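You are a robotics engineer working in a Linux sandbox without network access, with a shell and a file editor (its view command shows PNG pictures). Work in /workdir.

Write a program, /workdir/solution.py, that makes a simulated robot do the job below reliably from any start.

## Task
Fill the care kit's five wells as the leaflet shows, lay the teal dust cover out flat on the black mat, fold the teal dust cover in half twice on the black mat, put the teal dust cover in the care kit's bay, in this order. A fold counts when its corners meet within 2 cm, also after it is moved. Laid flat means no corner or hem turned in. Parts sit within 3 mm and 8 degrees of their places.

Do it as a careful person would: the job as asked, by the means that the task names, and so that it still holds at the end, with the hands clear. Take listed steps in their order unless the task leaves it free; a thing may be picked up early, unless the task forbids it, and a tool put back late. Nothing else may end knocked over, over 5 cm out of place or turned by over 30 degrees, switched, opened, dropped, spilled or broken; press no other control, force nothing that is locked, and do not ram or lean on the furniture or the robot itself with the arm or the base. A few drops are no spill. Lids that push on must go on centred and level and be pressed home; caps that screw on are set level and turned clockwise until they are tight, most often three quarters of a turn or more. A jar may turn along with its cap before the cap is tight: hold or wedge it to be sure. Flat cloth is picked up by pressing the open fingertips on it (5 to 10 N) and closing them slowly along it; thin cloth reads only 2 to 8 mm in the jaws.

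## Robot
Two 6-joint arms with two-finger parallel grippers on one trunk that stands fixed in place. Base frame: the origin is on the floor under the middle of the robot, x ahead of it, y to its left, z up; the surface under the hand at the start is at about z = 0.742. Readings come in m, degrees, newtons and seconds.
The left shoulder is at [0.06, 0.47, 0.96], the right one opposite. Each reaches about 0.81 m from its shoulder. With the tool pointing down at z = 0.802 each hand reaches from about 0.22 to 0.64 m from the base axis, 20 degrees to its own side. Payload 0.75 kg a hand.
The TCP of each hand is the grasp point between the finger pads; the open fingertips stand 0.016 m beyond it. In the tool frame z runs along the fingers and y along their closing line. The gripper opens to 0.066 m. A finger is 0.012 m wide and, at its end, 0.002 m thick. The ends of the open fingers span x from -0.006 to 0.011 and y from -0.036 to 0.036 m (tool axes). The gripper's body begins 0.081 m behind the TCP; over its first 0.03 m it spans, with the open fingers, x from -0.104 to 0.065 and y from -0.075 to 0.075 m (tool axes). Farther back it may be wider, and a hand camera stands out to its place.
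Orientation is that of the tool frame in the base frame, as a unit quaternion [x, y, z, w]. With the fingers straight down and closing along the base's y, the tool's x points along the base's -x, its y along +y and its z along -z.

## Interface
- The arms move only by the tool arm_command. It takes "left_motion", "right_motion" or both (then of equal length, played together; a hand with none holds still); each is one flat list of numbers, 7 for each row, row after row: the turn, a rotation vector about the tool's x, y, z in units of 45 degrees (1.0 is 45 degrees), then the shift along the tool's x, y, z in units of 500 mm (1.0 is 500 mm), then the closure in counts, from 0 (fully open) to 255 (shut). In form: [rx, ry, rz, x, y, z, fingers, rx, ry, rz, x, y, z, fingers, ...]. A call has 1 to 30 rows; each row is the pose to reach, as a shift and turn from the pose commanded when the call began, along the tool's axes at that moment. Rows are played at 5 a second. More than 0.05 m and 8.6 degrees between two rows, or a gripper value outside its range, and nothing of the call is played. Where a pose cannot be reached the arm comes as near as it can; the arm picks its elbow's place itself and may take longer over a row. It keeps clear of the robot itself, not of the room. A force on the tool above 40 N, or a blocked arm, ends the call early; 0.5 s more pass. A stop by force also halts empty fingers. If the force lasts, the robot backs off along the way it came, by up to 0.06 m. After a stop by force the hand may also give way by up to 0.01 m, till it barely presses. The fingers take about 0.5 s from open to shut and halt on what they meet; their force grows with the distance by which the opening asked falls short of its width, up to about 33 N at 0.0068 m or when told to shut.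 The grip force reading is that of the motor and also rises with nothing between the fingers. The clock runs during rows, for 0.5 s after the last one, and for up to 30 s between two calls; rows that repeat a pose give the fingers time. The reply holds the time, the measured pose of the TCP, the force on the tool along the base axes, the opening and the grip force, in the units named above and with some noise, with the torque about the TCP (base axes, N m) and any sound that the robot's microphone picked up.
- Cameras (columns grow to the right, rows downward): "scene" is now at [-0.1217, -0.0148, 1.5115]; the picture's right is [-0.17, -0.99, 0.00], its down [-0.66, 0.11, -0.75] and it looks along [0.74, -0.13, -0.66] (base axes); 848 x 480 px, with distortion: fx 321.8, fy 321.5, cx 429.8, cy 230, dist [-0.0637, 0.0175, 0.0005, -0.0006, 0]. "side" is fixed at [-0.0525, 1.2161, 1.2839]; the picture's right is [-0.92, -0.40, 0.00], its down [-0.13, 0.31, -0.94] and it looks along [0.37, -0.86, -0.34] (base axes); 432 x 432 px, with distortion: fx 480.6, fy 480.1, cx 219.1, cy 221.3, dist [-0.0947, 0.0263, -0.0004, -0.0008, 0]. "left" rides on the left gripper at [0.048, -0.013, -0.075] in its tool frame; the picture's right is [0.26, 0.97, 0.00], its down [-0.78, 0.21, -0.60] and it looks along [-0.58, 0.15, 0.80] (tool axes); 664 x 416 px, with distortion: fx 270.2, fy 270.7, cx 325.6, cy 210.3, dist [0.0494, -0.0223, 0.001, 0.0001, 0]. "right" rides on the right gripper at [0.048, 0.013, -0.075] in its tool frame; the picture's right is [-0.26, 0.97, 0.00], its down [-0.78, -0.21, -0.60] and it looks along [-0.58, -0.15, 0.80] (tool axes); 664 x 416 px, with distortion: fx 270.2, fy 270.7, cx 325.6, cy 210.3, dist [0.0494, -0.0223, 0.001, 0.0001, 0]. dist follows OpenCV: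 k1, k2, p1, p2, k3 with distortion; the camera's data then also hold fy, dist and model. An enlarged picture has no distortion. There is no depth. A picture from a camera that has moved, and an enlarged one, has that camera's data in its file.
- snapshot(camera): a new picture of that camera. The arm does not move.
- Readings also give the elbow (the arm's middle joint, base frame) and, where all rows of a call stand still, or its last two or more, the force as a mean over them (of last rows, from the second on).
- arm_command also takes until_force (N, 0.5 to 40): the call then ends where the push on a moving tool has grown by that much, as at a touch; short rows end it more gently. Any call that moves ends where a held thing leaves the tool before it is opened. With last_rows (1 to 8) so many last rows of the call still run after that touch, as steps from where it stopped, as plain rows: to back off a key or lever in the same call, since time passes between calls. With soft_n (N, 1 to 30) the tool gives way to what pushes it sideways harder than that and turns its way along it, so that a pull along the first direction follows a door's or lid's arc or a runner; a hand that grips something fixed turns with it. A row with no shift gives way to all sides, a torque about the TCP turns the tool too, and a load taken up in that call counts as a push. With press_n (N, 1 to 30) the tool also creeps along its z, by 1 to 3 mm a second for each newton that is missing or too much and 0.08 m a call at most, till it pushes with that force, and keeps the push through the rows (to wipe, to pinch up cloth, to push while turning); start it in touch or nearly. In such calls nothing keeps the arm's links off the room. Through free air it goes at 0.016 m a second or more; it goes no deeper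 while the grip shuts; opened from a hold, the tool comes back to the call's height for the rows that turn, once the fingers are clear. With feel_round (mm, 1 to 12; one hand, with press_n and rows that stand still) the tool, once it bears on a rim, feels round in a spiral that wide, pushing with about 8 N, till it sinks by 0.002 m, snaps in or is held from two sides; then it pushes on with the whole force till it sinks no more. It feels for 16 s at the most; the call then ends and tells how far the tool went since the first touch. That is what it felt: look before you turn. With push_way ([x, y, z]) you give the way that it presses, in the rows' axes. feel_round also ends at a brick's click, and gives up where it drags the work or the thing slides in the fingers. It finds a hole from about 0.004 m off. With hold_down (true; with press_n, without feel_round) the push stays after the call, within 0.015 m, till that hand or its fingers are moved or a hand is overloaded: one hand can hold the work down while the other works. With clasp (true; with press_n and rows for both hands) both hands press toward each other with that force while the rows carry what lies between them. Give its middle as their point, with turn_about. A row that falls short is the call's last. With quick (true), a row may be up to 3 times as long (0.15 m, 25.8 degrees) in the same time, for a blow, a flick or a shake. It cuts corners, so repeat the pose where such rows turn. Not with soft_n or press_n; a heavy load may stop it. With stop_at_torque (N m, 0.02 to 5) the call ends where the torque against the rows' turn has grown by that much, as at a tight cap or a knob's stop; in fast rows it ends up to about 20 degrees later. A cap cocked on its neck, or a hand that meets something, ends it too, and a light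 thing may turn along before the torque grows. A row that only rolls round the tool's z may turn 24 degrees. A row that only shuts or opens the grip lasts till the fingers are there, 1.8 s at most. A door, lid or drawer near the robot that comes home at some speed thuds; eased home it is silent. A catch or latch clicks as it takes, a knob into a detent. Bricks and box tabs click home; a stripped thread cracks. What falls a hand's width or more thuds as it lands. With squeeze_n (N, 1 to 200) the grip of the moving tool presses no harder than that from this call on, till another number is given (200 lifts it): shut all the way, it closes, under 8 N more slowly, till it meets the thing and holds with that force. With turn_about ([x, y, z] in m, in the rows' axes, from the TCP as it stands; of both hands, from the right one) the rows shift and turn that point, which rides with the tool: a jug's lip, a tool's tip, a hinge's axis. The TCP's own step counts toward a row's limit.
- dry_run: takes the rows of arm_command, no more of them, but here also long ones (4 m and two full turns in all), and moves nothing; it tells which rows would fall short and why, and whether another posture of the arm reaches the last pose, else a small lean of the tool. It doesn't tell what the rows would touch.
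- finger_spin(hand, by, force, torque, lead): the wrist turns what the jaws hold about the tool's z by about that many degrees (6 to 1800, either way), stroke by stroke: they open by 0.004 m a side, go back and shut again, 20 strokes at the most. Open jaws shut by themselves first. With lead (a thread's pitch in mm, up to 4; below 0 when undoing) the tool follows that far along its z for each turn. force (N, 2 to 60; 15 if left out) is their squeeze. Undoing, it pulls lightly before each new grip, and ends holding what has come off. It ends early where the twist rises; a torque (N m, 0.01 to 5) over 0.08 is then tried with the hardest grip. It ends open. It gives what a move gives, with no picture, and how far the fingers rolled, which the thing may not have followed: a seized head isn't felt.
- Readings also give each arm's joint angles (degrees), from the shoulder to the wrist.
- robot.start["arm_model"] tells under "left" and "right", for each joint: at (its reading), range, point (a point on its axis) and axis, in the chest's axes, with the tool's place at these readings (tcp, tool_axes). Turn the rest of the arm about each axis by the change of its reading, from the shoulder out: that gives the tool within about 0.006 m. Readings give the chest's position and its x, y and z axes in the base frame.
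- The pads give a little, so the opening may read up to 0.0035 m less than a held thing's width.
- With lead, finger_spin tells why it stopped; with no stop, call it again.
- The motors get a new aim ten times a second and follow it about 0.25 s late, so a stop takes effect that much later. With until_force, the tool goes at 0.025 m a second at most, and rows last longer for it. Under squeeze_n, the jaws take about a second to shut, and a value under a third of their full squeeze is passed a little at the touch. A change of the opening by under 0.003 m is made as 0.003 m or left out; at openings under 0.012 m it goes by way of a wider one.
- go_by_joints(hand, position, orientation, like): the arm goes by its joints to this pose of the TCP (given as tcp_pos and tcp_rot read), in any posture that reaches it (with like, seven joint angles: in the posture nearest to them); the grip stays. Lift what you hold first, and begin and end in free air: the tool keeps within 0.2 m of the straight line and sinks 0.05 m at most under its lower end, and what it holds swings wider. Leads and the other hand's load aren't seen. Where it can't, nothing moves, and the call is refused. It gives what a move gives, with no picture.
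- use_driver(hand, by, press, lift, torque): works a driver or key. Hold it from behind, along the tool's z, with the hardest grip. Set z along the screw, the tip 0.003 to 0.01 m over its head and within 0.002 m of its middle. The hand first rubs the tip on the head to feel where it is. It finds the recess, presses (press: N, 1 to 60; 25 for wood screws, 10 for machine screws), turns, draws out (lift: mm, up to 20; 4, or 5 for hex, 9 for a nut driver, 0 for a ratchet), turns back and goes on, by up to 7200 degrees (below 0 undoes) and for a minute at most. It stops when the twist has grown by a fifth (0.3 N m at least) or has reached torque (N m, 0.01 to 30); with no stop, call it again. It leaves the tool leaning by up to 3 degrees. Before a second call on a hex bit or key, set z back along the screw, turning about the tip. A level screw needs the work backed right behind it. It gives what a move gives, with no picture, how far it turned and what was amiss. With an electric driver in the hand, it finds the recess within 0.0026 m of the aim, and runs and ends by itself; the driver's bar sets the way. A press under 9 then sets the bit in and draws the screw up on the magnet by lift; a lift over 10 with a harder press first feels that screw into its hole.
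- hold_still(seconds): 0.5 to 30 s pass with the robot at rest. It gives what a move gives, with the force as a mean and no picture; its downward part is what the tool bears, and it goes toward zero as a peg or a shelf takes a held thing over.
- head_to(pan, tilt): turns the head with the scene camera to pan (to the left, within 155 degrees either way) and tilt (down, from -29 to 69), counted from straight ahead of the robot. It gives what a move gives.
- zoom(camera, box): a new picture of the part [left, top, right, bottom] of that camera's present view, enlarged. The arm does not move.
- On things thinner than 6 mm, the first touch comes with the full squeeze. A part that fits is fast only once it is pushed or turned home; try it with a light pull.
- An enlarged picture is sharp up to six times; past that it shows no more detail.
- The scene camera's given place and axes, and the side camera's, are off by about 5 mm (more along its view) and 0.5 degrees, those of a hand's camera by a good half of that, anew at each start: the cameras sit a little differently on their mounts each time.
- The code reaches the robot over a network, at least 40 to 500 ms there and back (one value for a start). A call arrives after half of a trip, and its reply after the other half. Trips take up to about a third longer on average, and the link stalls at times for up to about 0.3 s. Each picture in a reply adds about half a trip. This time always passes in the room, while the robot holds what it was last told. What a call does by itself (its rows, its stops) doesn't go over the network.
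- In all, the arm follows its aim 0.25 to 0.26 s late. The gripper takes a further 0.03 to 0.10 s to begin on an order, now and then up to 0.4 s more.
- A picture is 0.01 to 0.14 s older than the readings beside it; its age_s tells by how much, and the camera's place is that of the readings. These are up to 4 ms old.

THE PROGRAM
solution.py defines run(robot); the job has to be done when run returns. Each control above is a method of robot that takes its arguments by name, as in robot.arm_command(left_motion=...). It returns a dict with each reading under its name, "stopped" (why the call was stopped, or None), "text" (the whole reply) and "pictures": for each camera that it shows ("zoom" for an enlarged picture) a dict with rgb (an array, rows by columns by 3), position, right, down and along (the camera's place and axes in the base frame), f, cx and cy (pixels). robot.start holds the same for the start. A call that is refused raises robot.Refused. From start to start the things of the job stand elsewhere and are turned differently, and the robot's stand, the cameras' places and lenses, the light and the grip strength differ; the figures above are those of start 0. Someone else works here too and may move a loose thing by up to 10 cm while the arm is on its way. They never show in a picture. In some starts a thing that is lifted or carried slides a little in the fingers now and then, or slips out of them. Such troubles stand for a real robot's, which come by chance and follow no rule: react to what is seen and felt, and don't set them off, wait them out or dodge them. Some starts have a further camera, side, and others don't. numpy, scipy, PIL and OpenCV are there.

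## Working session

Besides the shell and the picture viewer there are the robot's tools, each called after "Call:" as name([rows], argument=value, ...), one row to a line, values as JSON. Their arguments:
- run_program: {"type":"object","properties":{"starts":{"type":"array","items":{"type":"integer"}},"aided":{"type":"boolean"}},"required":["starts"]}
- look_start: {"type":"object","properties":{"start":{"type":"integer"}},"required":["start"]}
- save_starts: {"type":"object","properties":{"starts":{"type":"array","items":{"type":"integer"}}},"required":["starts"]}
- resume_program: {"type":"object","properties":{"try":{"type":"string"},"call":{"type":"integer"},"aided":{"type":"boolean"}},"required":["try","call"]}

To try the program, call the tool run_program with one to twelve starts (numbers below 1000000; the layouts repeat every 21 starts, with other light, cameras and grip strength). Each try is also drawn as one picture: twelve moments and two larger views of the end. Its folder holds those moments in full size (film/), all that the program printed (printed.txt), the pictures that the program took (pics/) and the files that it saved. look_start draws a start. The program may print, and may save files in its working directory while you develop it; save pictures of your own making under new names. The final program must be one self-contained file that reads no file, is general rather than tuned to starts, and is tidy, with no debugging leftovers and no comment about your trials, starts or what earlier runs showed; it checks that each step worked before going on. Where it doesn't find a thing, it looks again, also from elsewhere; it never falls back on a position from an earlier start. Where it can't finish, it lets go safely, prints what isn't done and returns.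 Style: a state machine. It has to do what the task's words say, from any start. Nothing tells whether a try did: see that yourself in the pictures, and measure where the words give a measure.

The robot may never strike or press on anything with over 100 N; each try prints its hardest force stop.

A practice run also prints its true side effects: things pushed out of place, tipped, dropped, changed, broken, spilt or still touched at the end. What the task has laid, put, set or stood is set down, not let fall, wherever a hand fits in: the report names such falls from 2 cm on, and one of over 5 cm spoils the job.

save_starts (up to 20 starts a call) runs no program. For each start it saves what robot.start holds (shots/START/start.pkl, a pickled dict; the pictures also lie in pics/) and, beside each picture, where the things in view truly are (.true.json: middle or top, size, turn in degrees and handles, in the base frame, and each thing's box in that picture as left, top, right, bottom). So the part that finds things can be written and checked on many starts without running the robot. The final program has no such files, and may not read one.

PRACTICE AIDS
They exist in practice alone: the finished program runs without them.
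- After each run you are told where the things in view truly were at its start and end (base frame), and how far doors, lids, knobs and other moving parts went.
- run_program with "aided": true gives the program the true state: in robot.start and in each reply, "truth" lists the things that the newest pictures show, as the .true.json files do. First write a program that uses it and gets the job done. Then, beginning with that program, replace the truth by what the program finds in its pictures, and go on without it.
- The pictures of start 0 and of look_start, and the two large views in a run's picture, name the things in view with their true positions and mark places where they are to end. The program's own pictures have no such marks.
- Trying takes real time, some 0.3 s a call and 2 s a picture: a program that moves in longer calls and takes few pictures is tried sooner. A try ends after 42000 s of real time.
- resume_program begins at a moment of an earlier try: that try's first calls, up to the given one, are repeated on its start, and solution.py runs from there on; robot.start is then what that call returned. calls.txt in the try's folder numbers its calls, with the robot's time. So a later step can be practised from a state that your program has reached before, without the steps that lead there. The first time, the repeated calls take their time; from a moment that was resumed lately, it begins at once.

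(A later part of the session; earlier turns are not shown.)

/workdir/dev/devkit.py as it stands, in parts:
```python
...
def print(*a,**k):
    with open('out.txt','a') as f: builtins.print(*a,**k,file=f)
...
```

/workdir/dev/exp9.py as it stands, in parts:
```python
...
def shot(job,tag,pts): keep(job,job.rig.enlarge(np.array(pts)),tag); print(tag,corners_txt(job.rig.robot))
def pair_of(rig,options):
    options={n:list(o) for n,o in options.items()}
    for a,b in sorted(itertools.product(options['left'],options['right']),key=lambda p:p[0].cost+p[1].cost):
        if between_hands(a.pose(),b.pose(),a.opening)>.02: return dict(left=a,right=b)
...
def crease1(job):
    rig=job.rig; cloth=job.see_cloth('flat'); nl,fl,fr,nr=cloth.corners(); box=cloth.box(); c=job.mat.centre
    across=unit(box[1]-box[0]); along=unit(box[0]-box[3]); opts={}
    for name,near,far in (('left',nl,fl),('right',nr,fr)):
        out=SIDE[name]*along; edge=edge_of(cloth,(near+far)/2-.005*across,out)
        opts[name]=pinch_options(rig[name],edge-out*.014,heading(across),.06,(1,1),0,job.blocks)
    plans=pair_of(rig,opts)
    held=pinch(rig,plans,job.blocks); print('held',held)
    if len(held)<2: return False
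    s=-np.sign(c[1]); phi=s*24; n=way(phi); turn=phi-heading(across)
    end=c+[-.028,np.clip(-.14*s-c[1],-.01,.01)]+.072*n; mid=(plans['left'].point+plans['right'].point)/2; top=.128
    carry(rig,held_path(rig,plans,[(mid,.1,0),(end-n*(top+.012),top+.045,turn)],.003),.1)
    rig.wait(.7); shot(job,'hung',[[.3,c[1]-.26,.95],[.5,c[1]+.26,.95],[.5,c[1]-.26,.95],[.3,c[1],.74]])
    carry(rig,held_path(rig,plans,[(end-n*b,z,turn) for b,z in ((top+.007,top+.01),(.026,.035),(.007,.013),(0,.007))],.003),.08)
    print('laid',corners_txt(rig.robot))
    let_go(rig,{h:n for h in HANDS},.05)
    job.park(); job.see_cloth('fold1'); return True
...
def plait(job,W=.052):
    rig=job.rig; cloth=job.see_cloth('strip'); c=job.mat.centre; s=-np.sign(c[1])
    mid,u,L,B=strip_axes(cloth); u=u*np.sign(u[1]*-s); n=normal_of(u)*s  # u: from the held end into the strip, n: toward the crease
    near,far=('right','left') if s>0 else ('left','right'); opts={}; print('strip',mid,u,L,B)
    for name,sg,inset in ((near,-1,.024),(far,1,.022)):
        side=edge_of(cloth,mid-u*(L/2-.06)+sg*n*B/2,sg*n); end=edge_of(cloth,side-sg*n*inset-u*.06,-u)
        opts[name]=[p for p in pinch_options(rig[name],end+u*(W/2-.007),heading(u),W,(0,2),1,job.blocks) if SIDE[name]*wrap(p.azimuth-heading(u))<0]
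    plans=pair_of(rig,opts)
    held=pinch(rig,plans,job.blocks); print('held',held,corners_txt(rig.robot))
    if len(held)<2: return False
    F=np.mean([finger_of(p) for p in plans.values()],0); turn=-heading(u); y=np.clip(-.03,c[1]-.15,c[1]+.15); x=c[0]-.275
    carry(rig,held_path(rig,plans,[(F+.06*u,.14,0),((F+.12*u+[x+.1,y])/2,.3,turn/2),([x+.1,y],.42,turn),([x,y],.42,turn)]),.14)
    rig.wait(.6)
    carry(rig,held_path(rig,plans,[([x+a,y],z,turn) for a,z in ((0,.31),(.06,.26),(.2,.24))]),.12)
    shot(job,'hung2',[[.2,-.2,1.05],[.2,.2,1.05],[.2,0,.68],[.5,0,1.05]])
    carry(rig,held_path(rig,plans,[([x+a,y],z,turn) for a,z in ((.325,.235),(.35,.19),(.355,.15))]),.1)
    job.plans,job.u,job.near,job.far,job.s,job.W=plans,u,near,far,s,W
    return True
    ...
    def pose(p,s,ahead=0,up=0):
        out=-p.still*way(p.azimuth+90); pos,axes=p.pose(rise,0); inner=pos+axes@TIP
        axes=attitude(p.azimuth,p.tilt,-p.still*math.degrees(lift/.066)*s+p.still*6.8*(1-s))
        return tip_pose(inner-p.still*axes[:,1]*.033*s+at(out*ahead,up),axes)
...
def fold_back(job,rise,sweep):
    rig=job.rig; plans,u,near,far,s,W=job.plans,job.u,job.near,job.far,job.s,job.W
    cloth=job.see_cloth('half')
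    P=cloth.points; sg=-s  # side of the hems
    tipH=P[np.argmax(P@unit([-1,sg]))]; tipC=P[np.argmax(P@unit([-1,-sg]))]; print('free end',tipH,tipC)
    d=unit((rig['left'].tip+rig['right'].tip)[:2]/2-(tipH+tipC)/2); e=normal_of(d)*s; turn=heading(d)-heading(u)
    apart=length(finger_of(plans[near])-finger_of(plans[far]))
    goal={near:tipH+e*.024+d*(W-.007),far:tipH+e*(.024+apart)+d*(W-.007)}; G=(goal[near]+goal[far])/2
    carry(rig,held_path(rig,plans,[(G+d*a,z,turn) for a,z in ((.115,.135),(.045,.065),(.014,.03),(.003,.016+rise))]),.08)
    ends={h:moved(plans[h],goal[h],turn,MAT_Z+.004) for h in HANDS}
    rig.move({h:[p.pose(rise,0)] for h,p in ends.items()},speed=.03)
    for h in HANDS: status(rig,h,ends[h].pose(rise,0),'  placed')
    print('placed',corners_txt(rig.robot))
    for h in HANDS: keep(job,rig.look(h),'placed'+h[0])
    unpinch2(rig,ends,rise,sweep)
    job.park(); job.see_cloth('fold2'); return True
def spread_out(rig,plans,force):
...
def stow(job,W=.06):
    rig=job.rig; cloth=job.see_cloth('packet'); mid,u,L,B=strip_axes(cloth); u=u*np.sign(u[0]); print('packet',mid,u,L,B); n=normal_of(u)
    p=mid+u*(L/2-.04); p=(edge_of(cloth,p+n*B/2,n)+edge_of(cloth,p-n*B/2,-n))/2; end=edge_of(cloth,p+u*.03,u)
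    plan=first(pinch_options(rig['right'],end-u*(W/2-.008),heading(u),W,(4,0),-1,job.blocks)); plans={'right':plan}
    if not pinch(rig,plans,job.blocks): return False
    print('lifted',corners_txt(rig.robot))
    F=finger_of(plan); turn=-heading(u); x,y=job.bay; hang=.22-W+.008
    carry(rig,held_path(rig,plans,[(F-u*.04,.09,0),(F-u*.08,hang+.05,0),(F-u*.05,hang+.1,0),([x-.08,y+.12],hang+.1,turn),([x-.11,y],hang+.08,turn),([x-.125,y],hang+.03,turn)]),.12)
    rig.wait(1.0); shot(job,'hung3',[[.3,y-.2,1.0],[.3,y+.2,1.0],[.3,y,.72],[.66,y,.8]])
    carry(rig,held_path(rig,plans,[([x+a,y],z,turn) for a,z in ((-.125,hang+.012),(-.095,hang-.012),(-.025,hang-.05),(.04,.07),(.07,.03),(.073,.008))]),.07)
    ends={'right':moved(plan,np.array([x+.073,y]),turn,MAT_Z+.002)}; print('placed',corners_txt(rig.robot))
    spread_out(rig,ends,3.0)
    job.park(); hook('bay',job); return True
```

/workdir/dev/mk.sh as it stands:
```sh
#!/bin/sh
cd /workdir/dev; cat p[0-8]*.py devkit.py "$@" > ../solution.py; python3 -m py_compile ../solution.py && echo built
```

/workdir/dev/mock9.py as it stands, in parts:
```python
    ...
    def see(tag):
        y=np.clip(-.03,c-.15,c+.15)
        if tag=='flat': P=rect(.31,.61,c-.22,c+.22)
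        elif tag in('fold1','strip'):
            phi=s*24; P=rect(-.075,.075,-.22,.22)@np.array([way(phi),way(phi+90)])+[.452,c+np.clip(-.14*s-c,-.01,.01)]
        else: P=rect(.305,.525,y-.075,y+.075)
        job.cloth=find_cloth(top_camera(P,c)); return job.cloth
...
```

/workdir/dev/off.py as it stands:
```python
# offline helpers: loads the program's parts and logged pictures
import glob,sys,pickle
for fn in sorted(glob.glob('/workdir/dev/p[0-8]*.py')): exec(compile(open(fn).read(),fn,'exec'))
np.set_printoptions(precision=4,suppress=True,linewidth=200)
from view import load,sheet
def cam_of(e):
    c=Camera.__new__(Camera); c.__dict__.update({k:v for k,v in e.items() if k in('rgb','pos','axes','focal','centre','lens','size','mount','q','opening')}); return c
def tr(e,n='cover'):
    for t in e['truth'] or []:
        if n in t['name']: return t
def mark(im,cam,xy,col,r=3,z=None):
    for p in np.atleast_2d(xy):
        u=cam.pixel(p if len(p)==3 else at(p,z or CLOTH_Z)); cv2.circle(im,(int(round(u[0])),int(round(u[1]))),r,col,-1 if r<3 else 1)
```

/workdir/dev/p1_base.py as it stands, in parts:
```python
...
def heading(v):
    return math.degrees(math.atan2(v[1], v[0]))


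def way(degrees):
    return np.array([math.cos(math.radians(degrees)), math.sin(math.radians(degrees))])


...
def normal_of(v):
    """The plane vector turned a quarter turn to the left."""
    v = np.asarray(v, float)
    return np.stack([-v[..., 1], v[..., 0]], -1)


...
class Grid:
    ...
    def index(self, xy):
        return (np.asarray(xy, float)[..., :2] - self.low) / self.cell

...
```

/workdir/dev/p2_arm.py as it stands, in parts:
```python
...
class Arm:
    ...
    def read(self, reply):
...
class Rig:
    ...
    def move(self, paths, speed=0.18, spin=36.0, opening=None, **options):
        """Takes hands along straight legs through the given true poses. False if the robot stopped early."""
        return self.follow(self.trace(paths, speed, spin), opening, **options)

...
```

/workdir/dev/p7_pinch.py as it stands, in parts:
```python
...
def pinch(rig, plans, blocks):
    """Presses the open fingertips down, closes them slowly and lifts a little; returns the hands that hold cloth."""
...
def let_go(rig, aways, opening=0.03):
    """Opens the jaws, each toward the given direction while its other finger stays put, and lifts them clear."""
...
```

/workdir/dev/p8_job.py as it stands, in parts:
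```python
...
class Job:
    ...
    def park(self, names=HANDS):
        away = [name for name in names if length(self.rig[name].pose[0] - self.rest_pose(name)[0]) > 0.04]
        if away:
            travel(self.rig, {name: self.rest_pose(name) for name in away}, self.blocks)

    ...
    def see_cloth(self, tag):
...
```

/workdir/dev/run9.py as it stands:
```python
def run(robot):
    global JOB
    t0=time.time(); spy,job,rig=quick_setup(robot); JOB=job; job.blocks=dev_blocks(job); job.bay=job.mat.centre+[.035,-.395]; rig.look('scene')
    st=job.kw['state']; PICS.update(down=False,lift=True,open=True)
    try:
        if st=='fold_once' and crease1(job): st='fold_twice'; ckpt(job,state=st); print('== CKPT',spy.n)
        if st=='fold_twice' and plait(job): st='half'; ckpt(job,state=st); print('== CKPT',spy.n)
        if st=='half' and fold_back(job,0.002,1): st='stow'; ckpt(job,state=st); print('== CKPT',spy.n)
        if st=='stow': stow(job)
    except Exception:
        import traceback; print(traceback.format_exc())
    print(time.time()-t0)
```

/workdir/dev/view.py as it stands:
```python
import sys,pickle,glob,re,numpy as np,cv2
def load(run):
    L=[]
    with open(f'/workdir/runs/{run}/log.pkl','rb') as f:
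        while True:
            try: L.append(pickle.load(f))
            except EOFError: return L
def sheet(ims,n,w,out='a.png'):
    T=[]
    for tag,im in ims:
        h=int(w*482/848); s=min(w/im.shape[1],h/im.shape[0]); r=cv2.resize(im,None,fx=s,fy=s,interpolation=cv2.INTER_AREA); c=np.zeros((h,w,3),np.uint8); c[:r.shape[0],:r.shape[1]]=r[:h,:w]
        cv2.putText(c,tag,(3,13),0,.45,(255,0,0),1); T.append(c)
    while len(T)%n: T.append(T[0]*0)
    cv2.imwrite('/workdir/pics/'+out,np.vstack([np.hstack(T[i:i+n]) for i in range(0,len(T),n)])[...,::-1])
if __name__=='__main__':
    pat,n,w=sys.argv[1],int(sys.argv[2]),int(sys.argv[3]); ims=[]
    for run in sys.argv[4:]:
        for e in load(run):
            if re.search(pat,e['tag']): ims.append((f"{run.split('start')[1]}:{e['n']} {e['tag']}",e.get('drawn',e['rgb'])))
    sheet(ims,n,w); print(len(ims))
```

Call:
resume_program(try="016_start3", call=136, aided=true)

```text
start 3: the program ran to its end; ended at 328 s after 20 calls; force stops 0; side effects: none; picture: runs/019_start3/film.png
truly, at the start (base frame, m): small grease tub middle [0.44, 0.466, 0.764], turned 74.0 degrees; oil dropper bottle middle [0.327, 0.223, 0.789], turned 61.0 degrees; spare tap tube middle [0.359, 0.294, 0.784], turned -77.0 degrees; push grease gun middle [0.532, 0.251, 0.789], turned 36.0 degrees; fuse vial middle [0.407, 0.275, 0.768], turned -98.0 degrees; teal dust cover middle [0.46, -0.152, 0.767], its own corners [[0.502, -0.112, 0.743], [0.579, -0.156, 0.743], [0.43, -0.1, 0.767], [0.304, -0.143, 0.743]], 20% lying open; black mat top [0.48, -0.08, 0.742], turned -90.0 degrees; care kit's bay top [0.515, -0.475, 0.744], turned -90.0 degrees
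truly, at the end (base frame, m): small grease tub middle [0.44, 0.466, 0.764], turned 74.0 degrees; oil dropper bottle middle [0.327, 0.223, 0.789], turned 61.0 degrees; spare tap tube middle [0.359, 0.294, 0.784], turned -77.0 degrees; push grease gun middle [0.532, 0.251, 0.789], turned 36.0 degrees; fuse vial middle [0.407, 0.275, 0.768], turned -98.0 degrees; teal dust cover middle [0.515, -0.46, 0.753], its own corners [[0.425, -0.522, 0.745], [0.408, -0.525, 0.761], [0.423, -0.516, 0.745], [0.402, -0.505, 0.753]], 26% lying open; black mat top [0.48, -0.08, 0.742], turned -90.0 degrees; care kit's bay top [0.522, -0.475, 0.744], turned -90.0 degrees; care kit case middle [0.489, -0.475, 0.757], turned -90.0 degrees
```

```bash
cd /workdir; cat runs/019_start3/out.txt | cut -c1-260; python3 dev/view.py '.' 3 660 019_start3
```

```text
resumed from (np.float64(0.0020000000000002837), '/workdir/runs/016_start3/ckpt_136.pkl')
SEE packet 138 open 0.26 top 0.768 [[0.299, -0.123, 0.748], [0.274, -0.124, 0.754], [0.286, -0.134, 0.743], [0.272, -0.125, 0.752]] sides [0.026 0.019 0.019 0.027] diag [0.018 0.003] area 0.0356
packet [ 0.3839 -0.0565] [0.9998 0.0187] 0.22773520648479462 0.16546213626861572
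  PINCH right cost 0.97 [ 0.4747 -0.0541] w 0.060 az 91 tilt 20 (0, 4) 1
  down off [-0.2 -0.7 -0.5] n140 t288.3 r tip [ 0.4746 -0.0548  0.747 ]  F [ 1.9  0.4 11.2] w 0.0598 bank 5.98 tilt -19.76
  shut off [ 2.1 -2.5 -2. ] n141 t292.6 r tip [ 0.4548 -0.057   0.7477]  F [ 6.3  2.4 -0.2] w 0.012 bank 6.78 tilt -19.63
  lift off [ 0.9 -0.4  0.3] n143 t294.9 r tip [ 0.4536 -0.055   0.785 ]  F [-1.9 -1.4 -7.6] w 0.012 bank 7.07 tilt -19.50
lifted open 0.24 top 0.800 [[0.299, -0.123, 0.747], [0.277, -0.125, 0.756], [0.286, -0.134, 0.743], [0.272, -0.125, 0.753]] sides [0.024 0.018 0.019 0.028] diag [0.017 0.006]
hung3 open 0.07 top 0.960 [[0.403, -0.527, 0.765], [0.374, -0.53, 0.756], [0.425, -0.514, 0.745], [0.396, -0.514, 0.751]] sides [0.031 0.055 0.03  0.02 ] diag [0.032 0.028]
placed open 0.25 top 0.777 [[0.414, -0.519, 0.746], [0.399, -0.526, 0.754], [0.417, -0.516, 0.745], [0.396, -0.505, 0.752]] sides [0.018 0.022 0.025 0.024] diag [0.004 0.021]
  down open 0.25 top 0.775 [[0.418, -0.522, 0.745], [0.404, -0.527, 0.763], [0.417, -0.516, 0.745], [0.396, -0.505, 0.752]] sides [0.023 0.025 0.025 0.029] diag [0.006 0.026]
  pressed n150 t310.9 r tip [ 0.5941 -0.475   0.7498] err [-1.  -0.3 -2. ] [ 0.   0.3 -0.3] dq [-0.06  0.19  0.06  0.02 -0.    0.3 ] F [-26.1   1.9   4.7] w 0.0115 bank 7.22 tilt -19.85
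  opened n152 t319.1 r tip [ 0.6176 -0.4758  0.7489] err [ 0.5 -1.  -0.6] [-0.2  0.   0.2] dq [-0.01  0.29 -0.51 -0.25  0.23 -0.02] F [-8.5 -0.4  4.7] w 0.0598 bank 6.12 tilt -19.67
  opened open 0.26 top 0.775 [[0.425, -0.522, 0.745], [0.408, -0.525, 0.761], [0.423, -0.516, 0.745], [0.402, -0.505, 0.753]] sides [0.024 0.024 0.025 0.03 ] diag [0.006 0.022]
BAY open 0.26 top 0.775 [[0.425, -0.522, 0.745], [0.408, -0.525, 0.761], [0.423, -0.516, 0.745], [0.402, -0.505, 0.753]] sides [0.024 0.024 0.025 0.03 ] diag [0.006 0.022]
368.1156759262085
6
```

View /workdir/pics/a.png

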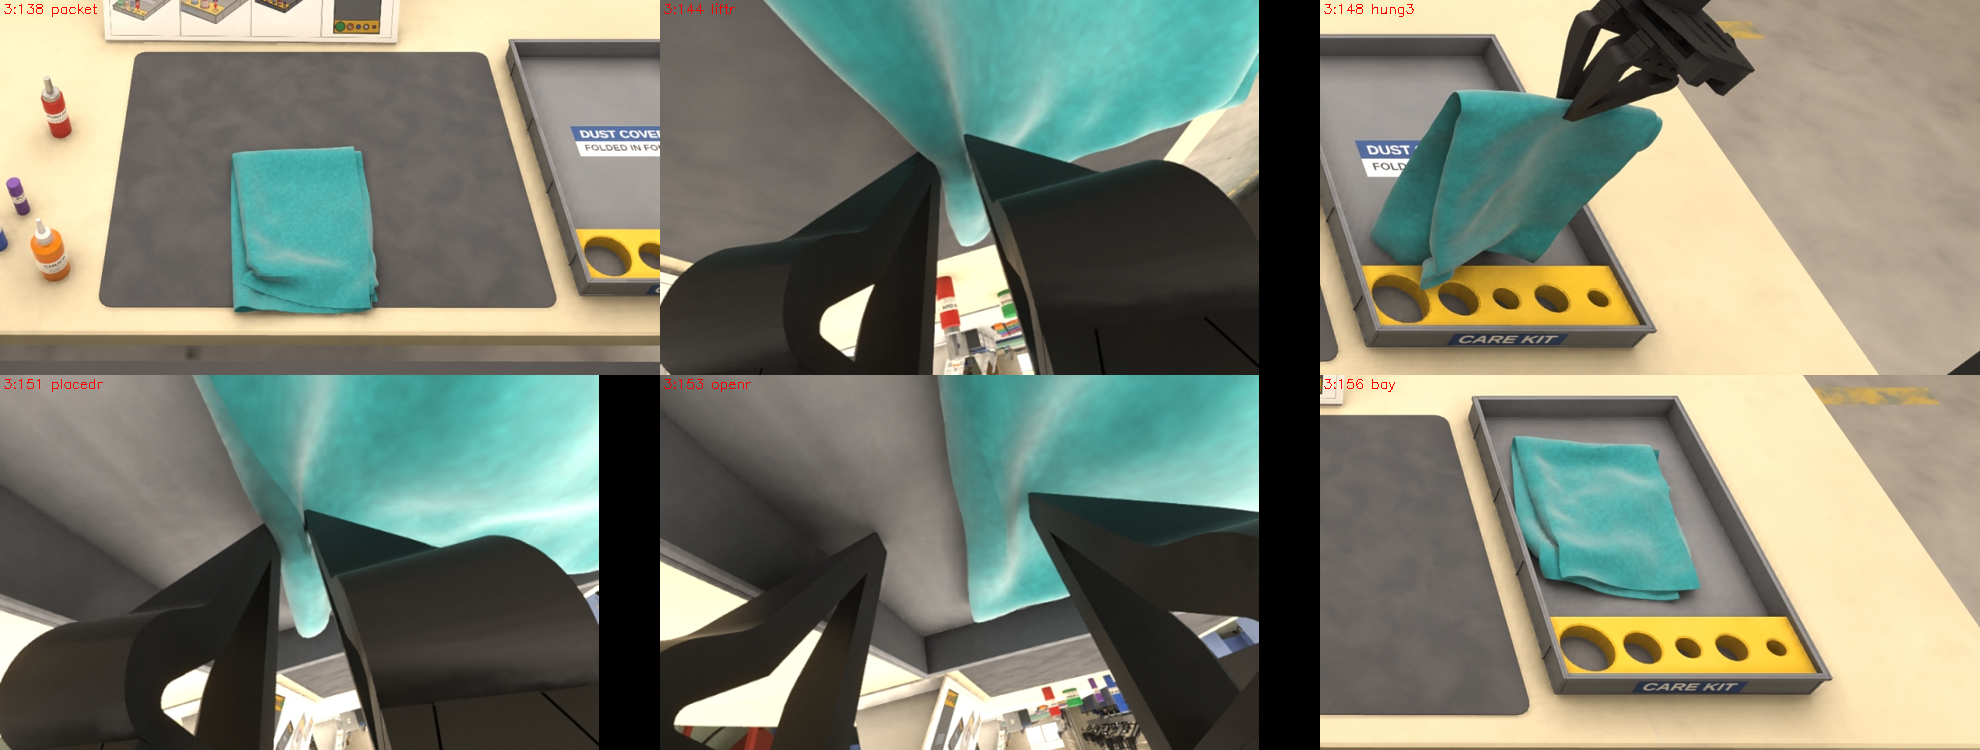

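```bash
cd /workdir/dev
python3 - <<'E'
s=open('exp9.py').read()
s=s.replace("(near+far)/2-.005*across","(near+far)/2+.004*across")
s=s.replace("phi=s*24; n=way(phi); turn=phi-heading(across)","phi=s*24; n=-way(phi); turn=phi-heading(across)")
s=s.replace("end=c+[-.028,np.clip(-.14*s-c[1],-.01,.01)]+.072*n;","end=c+[-.09,np.clip(-.16*s-c[1],-.03,.03)];")
s=s.replace("n=normal_of(u)*s  #","n=-normal_of(u)*s  #")
s=s.replace("near,far=('right','left') if s>0 else ('left','right'); opts={}","near,far=('left','right') if s>0 else ('right','left'); opts={}")
s=s.replace("((near,-1,.024),(far,1,.022))","((near,-1,.018),(far,1,.022))")
s=s.replace("sorted(itertools.product(options['left'],options['right']),key=lambda p:p[0].cost+p[1].cost)","sorted(itertools.product(options['left'],options['right']),key=lambda p:p[0].cost*w[0]+p[1].cost*w[1])").replace("def pair_of(rig,options):","def pair_of(rig,options,w=(1,1)):")
s=s.replace("""    plans=pair_of(rig,opts)
    held=pinch(rig,plans,job.blocks); print('held',held,corners""","""    plans=pair_of(rig,opts,(4,1) if near=='left' else (1,4))
    held=pinch(rig,plans,job.blocks); print('held',held,corners""")
s=s.replace("sg=-s  # side","sg=s  # side").replace("e=normal_of(d)*s;","e=-normal_of(d)*s;").replace("e*.024+d","e*.018+d").replace("e*(.024+apart)","e*(.018+apart)")
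s=s.replace("((.325,.235),(.35,.19),(.355,.15))","((.34,.235),(.37,.19),(.375,.15))")
a=s.index("    rig.move({h:[p.pose(rise,0)] for h,p in ends.items()},speed=.03)"); b=s.index("    job.park(); job.see_cloth('fold2')")
s=s[:a]+"    spread_out(rig,ends,4.0)\n"+s[b:]
s=s.replace("hang=.22-W+.008","hang=.205").replace("""((-.125,hang+.012),(-.095,hang-.012),(-.025,hang-.05),(.04,.07),(.07,.03),(.073,.008))""","""((-.125,hang+.012),(-.095,hang-.012),(-.02,hang-.05),(.055,.085),(.092,.035),(.097,.008))""").replace("x+.073","x+.097").replace("    spread_out(rig,ends,3.0)\n","    let_go(rig,{'right':way(0)},.04)\n")
open('exp10.py','w').write(s)
m=open('mock9.py').read().replace('exp9','exp10').replace("+[.452,c+np.clip(-.14*s-c,-.01,.01)]","+[.39,c+np.clip(-.16*s-c,-.03,.03)]+.072*way(phi)")
open('mock10.py','w').write(m)
E
sed -i "s/^        if st=='stow': stow(job)//" run9.py
timeout 500 python3 mock10.py 2>&1 | grep -E "====|gap|Troub|Error|PINCH"; ./mk.sh exp10.py run9.py
```

```text
===== 0.12
  PINCH left cost 0.77 [0.4627 0.3264] az -90 tilt 0
  PINCH right cost 0.34 [ 0.4628 -0.089 ] az 90 tilt 0
   t35 gap 53 between 100
  PINCH left cost 2.80 [ 0.3239 -0.0433] az -24 tilt 40
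  PINCH right cost 2.52 [ 0.4261 -0.0882] az 156 tilt 20
   t65 gap 15 between 18
   t81 gap -3 between 29
  PINCH right cost 2.36 [ 0.5037 -0.0313] az 90 tilt 34
   t122 gap 24 between 100
===== 0.07
  PINCH left cost 0.65 [0.4627 0.2764] az -90 tilt 0
  PINCH right cost 0.40 [ 0.4628 -0.139 ] az 90 tilt 0
   t35 gap 53 between 100
  PINCH left cost 2.82 [ 0.3239 -0.0933] az -24 tilt 40
  PINCH right cost 2.67 [ 0.4261 -0.1382] az 156 tilt 20
   t65 gap 14 between 18
   t82 gap 22 between 29
  PINCH right cost 2.39 [ 0.5037 -0.0307] az 90 tilt 34
   t123 gap 24 between 100
===== -0.08
  PINCH left cost 0.38 [0.4627 0.1264] az -90 tilt 0
  PINCH right cost 0.68 [ 0.4628 -0.289 ] az 90 tilt 0
   t35 gap 51 between 100
  PINCH left cost 2.63 [0.4261 0.1259] az -156 tilt 20
  PINCH right cost 2.82 [0.3239 0.0811] az 24 tilt 40
   t64 gap 14 between 18
   t81 gap 23 between 29
  PINCH right cost 2.39 [ 0.5037 -0.0308] az 90 tilt 34
   t124 gap 24 between 100
===== -0.18
  PINCH left cost 0.82 [0.4627 0.0264] az -90 tilt 10
  PINCH right cost 0.97 [ 0.4628 -0.389 ] az 90 tilt 0
   t36 gap 54 between 100
  PINCH left cost 2.49 [0.4258 0.076 ] az -156 tilt 20
  PINCH right cost 2.79 [0.3238 0.0305] az 24 tilt 40
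   t64 gap 15 between 18
   t80 gap 23 between 29
  PINCH right cost 2.37 [ 0.5037 -0.0312] az 90 tilt 34
   t125 gap 24 between 100
built
```

Call:
resume_program(try="012_start3", call=82, aided=true)

```text
start 3: the program ran to its end; ended at 263 s after 43 calls; force stops 0; side effects: none; picture: runs/020_start3/film.png
truly, at the start (base frame, m): small grease tub middle [0.44, 0.466, 0.764], turned 74.0 degrees; oil dropper bottle middle [0.327, 0.223, 0.789], turned 61.0 degrees; spare tap tube middle [0.359, 0.294, 0.784], turned -77.0 degrees; push grease gun middle [0.532, 0.251, 0.789], turned 36.0 degrees; fuse vial middle [0.407, 0.275, 0.768], turned -98.0 degrees; teal dust cover middle [0.46, -0.152, 0.767], its own corners [[0.502, -0.112, 0.743], [0.579, -0.156, 0.743], [0.43, -0.1, 0.767], [0.304, -0.143, 0.743]], 20% lying open; black mat top [0.48, -0.08, 0.742], turned -90.0 degrees; care kit's bay top [0.515, -0.475, 0.744], turned -90.0 degrees
truly, at the end (base frame, m): small grease tub middle [0.44, 0.466, 0.764], turned 74.0 degrees; oil dropper bottle middle [0.327, 0.223, 0.789], turned 61.0 degrees; spare tap tube middle [0.359, 0.294, 0.784], turned -77.0 degrees; push grease gun middle [0.532, 0.251, 0.789], turned 36.0 degrees; fuse vial middle [0.407, 0.275, 0.768], turned -98.0 degrees; teal dust cover middle [0.373, -0.056, 0.747], its own corners [[0.283, 0.033, 0.75], [0.365, -0.072, 0.75], [0.231, -0.045, 0.721], [0.267, 0.043, 0.742]], 30% lying open; black mat top [0.48, -0.08, 0.742], turned -90.0 degrees; care kit's bay top [0.515, -0.475, 0.744], turned -90.0 degrees; care kit case middle [0.482, -0.475, 0.757], turned -90.0 degrees
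```

```bash
cd /workdir; cat runs/020_start3/out.txt | cut -c1-260; python3 dev/view.py 'hung|fold|half|placed|open|liftl' 4 500 020_start3
```

```text
resumed from (np.float64(0.0027000000000002044), '/workdir/runs/012_start3/ckpt_82.pkl')
SEE flat 84 open 0.97 top 0.758 [[0.596, 0.156, 0.743], [0.296, 0.138, 0.754], [0.334, -0.293, 0.748], [0.636, -0.273, 0.758]] sides [0.301 0.433 0.303 0.431] diag [0.52  0.533] area 0.1341
  PINCH left cost 0.31 [0.4526 0.1327] w 0.060 az -85 tilt 0 (1, 1) 0
  PINCH right cost 0.76 [ 0.4936 -0.2675] w 0.060 az 95 tilt 0 (1, 1) 0
  down off [-1.   0.3 -1.4] n86 t183.8 l tip [0.4515 0.133  0.7416]  F [-2.1  2.3  9.9] w 0.0587 bank 0.00 tilt 0.02
  down off [0.3 0.2 0.1] n86 t183.8 r tip [ 0.4939 -0.2673  0.7431]  F [-2.3 -1.7 12.1] w 0.0603 bank -0.22 tilt 0.07
  shut off [-1.  0. -1.] n87 t193.1 l tip [0.4515 0.1327 0.742 ]  F [ 0.8 -1.4  0.9] w 0.0023 bank 0.01 tilt 0.01
  shut off [0.1 0.4 0.6] n87 t193.1 r tip [ 0.4937 -0.2671  0.7436]  F [1.1 0.5 1.2] w 0.0025 bank -0.17 tilt 0.01
  lift off [ 0.1 -1.1  0.8] n89 t195.3 l tip [0.4527 0.1316 0.7788]  F [-1.8  0.5 -8.1] w 0.0023 bank 0.03 tilt 0.03
  lift off [-0.6  0.8 -1.1] n90 t195.3 r tip [ 0.493  -0.2667  0.7769]  F [-2.4 -0.4 -8.9] w 0.0025 bank 0.13 tilt -0.05
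held ['left', 'right']
hung open 0.12 top 0.933 [[0.429, 0.142, 0.777], [0.412, 0.146, 0.779], [0.6, -0.246, 0.759], [0.633, -0.24, 0.801]] sides [0.018 0.435 0.054 0.434] diag [0.424 0.445]
laid open 0.46 top 0.767 [[0.425, 0.141, 0.749], [0.41, 0.144, 0.743], [0.589, -0.247, 0.743], [0.586, -0.263, 0.76]] sides [0.016 0.43  0.024 0.435] diag [0.421 0.444]
SEE fold1 99 open 0.48 top 0.763 [[0.425, 0.141, 0.749], [0.41, 0.144, 0.743], [0.589, -0.247, 0.743], [0.586, -0.263, 0.76]] sides [0.016 0.43  0.024 0.435] diag [0.421 0.444] area 0.0653
== CKPT 99
SEE strip 100 open 0.48 top 0.763 [[0.425, 0.141, 0.749], [0.41, 0.144, 0.743], [0.589, -0.247, 0.743], [0.586, -0.263, 0.76]] sides [0.016 0.43  0.024 0.435] diag [0.421 0.444] area 0.0653
strip [ 0.4553 -0.085 ] [ 0.4219 -0.9067] 0.45113202929496765 0.16491328179836273
  PINCH left cost 2.56 [0.4166 0.1248] w 0.052 az -155 tilt 20 (0, 2) 1
  PINCH right cost 2.81 [0.3146 0.0741] w 0.052 az 25 tilt 40 (2, 0) -1
  down off [ 0.8  0.1 -1.4] n103 t224.3 l tip [0.4175 0.125  0.7441]  F [ 2.2 -1.1  9. ] w 0.0504 bank 2.69 tilt -19.79
  down off [ 0.4  0.6 -0.2] n103 t224.3 r tip [0.3149 0.0747 0.7468]  F [-2.5 -7.3 10.9] w 0.0524 bank -2.17 tilt -39.88
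  shut off [-0.1  2.2 -0.7] n104 t228.3 l tip [0.4258 0.1072 0.7455]  F [-11.5   9.    2.2] w 0.0016 bank 6.56 tilt -19.69
  shut off [-2.4  2.3  0.4] n104 t228.3 r tip [0.3215 0.0566 0.7482]  F [ 1.3 13.6 -0.6] w 0.0087 bank -6.35 tilt -39.89
  lift off [1.1 0.3 0.2] n106 t230.6 l tip [0.427  0.1053 0.7814]  F [-1.1  1.1 -8.7] w 0.0016 bank 6.65 tilt -19.75
  lift off [-0.1  0.7 -1.2] n107 t230.6 r tip [0.3237 0.0549 0.7815]  F [ 4.6 17.9 -9.1] w 0.008 bank -6.51 tilt -39.37
held ['left', 'right'] open 0.45 top 0.810 [[0.436, 0.112, 0.81], [0.408, 0.132, 0.743], [0.589, -0.247, 0.743], [0.586, -0.259, 0.761]] sides [0.075 0.42  0.022 0.403] diag [0.396 0.43 ]
hung2 open 0.24 top 1.014 [[0.4, 0.036, 1.013], [0.355, -0.108, 0.908], [0.209, -0.064, 0.615], [0.258, 0.026, 0.634]] sides [0.184 0.33  0.104 0.405] diag [0.453 0.32 ]
== CKPT 113
SEE half 114 open 0.41 top 0.925 [[0.573, 0.04, 0.922], [0.544, -0.108, 0.812], [0.249, -0.035, 0.754], [0.28, 0.043, 0.743]] sides [0.187 0.309 0.085 0.343] diag [0.373 0.312] area 0.0906
SEE half 115 open 0.41 top 0.925 [[0.573, 0.04, 0.922], [0.544, -0.108, 0.812], [0.249, -0.035, 0.754], [0.28, 0.043, 0.743]] sides [0.187 0.309 0.085 0.343] diag [0.373 0.312] area 0.0887
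free end [0.2834 0.0404] [ 0.2685 -0.1379]
  down open 0.31 top 0.773 [[0.319, 0.035, 0.773], [0.389, -0.069, 0.751], [0.249, -0.036, 0.754], [0.28, 0.043, 0.743]] sides [0.127 0.144 0.086 0.05 ] diag [0.101 0.156]
  pressed n117 t251.1 l tip [0.3226 0.0263 0.7456] err [-2.7  1.3 -4.6] [0.4 0.3 0. ] dq [ 0.18  0.41  0.23 -0.01 -0.15  0.23] F [ 3.1 -3.1  5.3] w 0.0016 bank 6.59 tilt -19.45
  pressed n118 t251.1 r tip [ 0.331  -0.0897  0.7499] err [-1.2 -0.8 -1.8] [-0.1  0.  -0.2] dq [ 0.12  0.13  0.31  1.03 -0.14 -0.89] F [4.9 2.8 5.9] w 0.0076 bank -6.86 tilt -39.56
  opened n120 t254.6 l tip [0.3004 0.0266 0.7458] err [-2.9  2.8 -3.7] [ 0.9  0.3 -0.4] dq [ 0.15  0.25  0.18 -0.45  0.49  0.2 ] F [  7.1 -11.6  -2.5] w 0.0522 bank 2.37 tilt -19.08
  opened n120 t254.6 r tip [ 0.3121 -0.0914  0.7501] err [ 1.8 -1.2 -0.9] [-0.2 -0.1 -0.8] dq [-0.05  0.02  0.11  0.71 -0.52 -0.16] F [ 9.8  6.7 -8.4] w 0.0515 bank -2.70 tilt -39.73
  opened open 0.30 top 0.769 [[0.282, 0.034, 0.748], [0.365, -0.072, 0.75], [0.231, -0.044, 0.721], [0.267, 0.044, 0.741]] sides [0.135 0.14  0.097 0.019] diag [0.097 0.152]
SEE fold2 125 open 0.30 top 0.768 [[0.283, 0.033, 0.75], [0.365, -0.072, 0.75], [0.231, -0.045, 0.721], [0.267, 0.043, 0.742]] sides [0.133 0.14  0.097 0.02 ] diag [0.098 0.151] area 0.0418
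== CKPT 125
368.4706816673279
12
```

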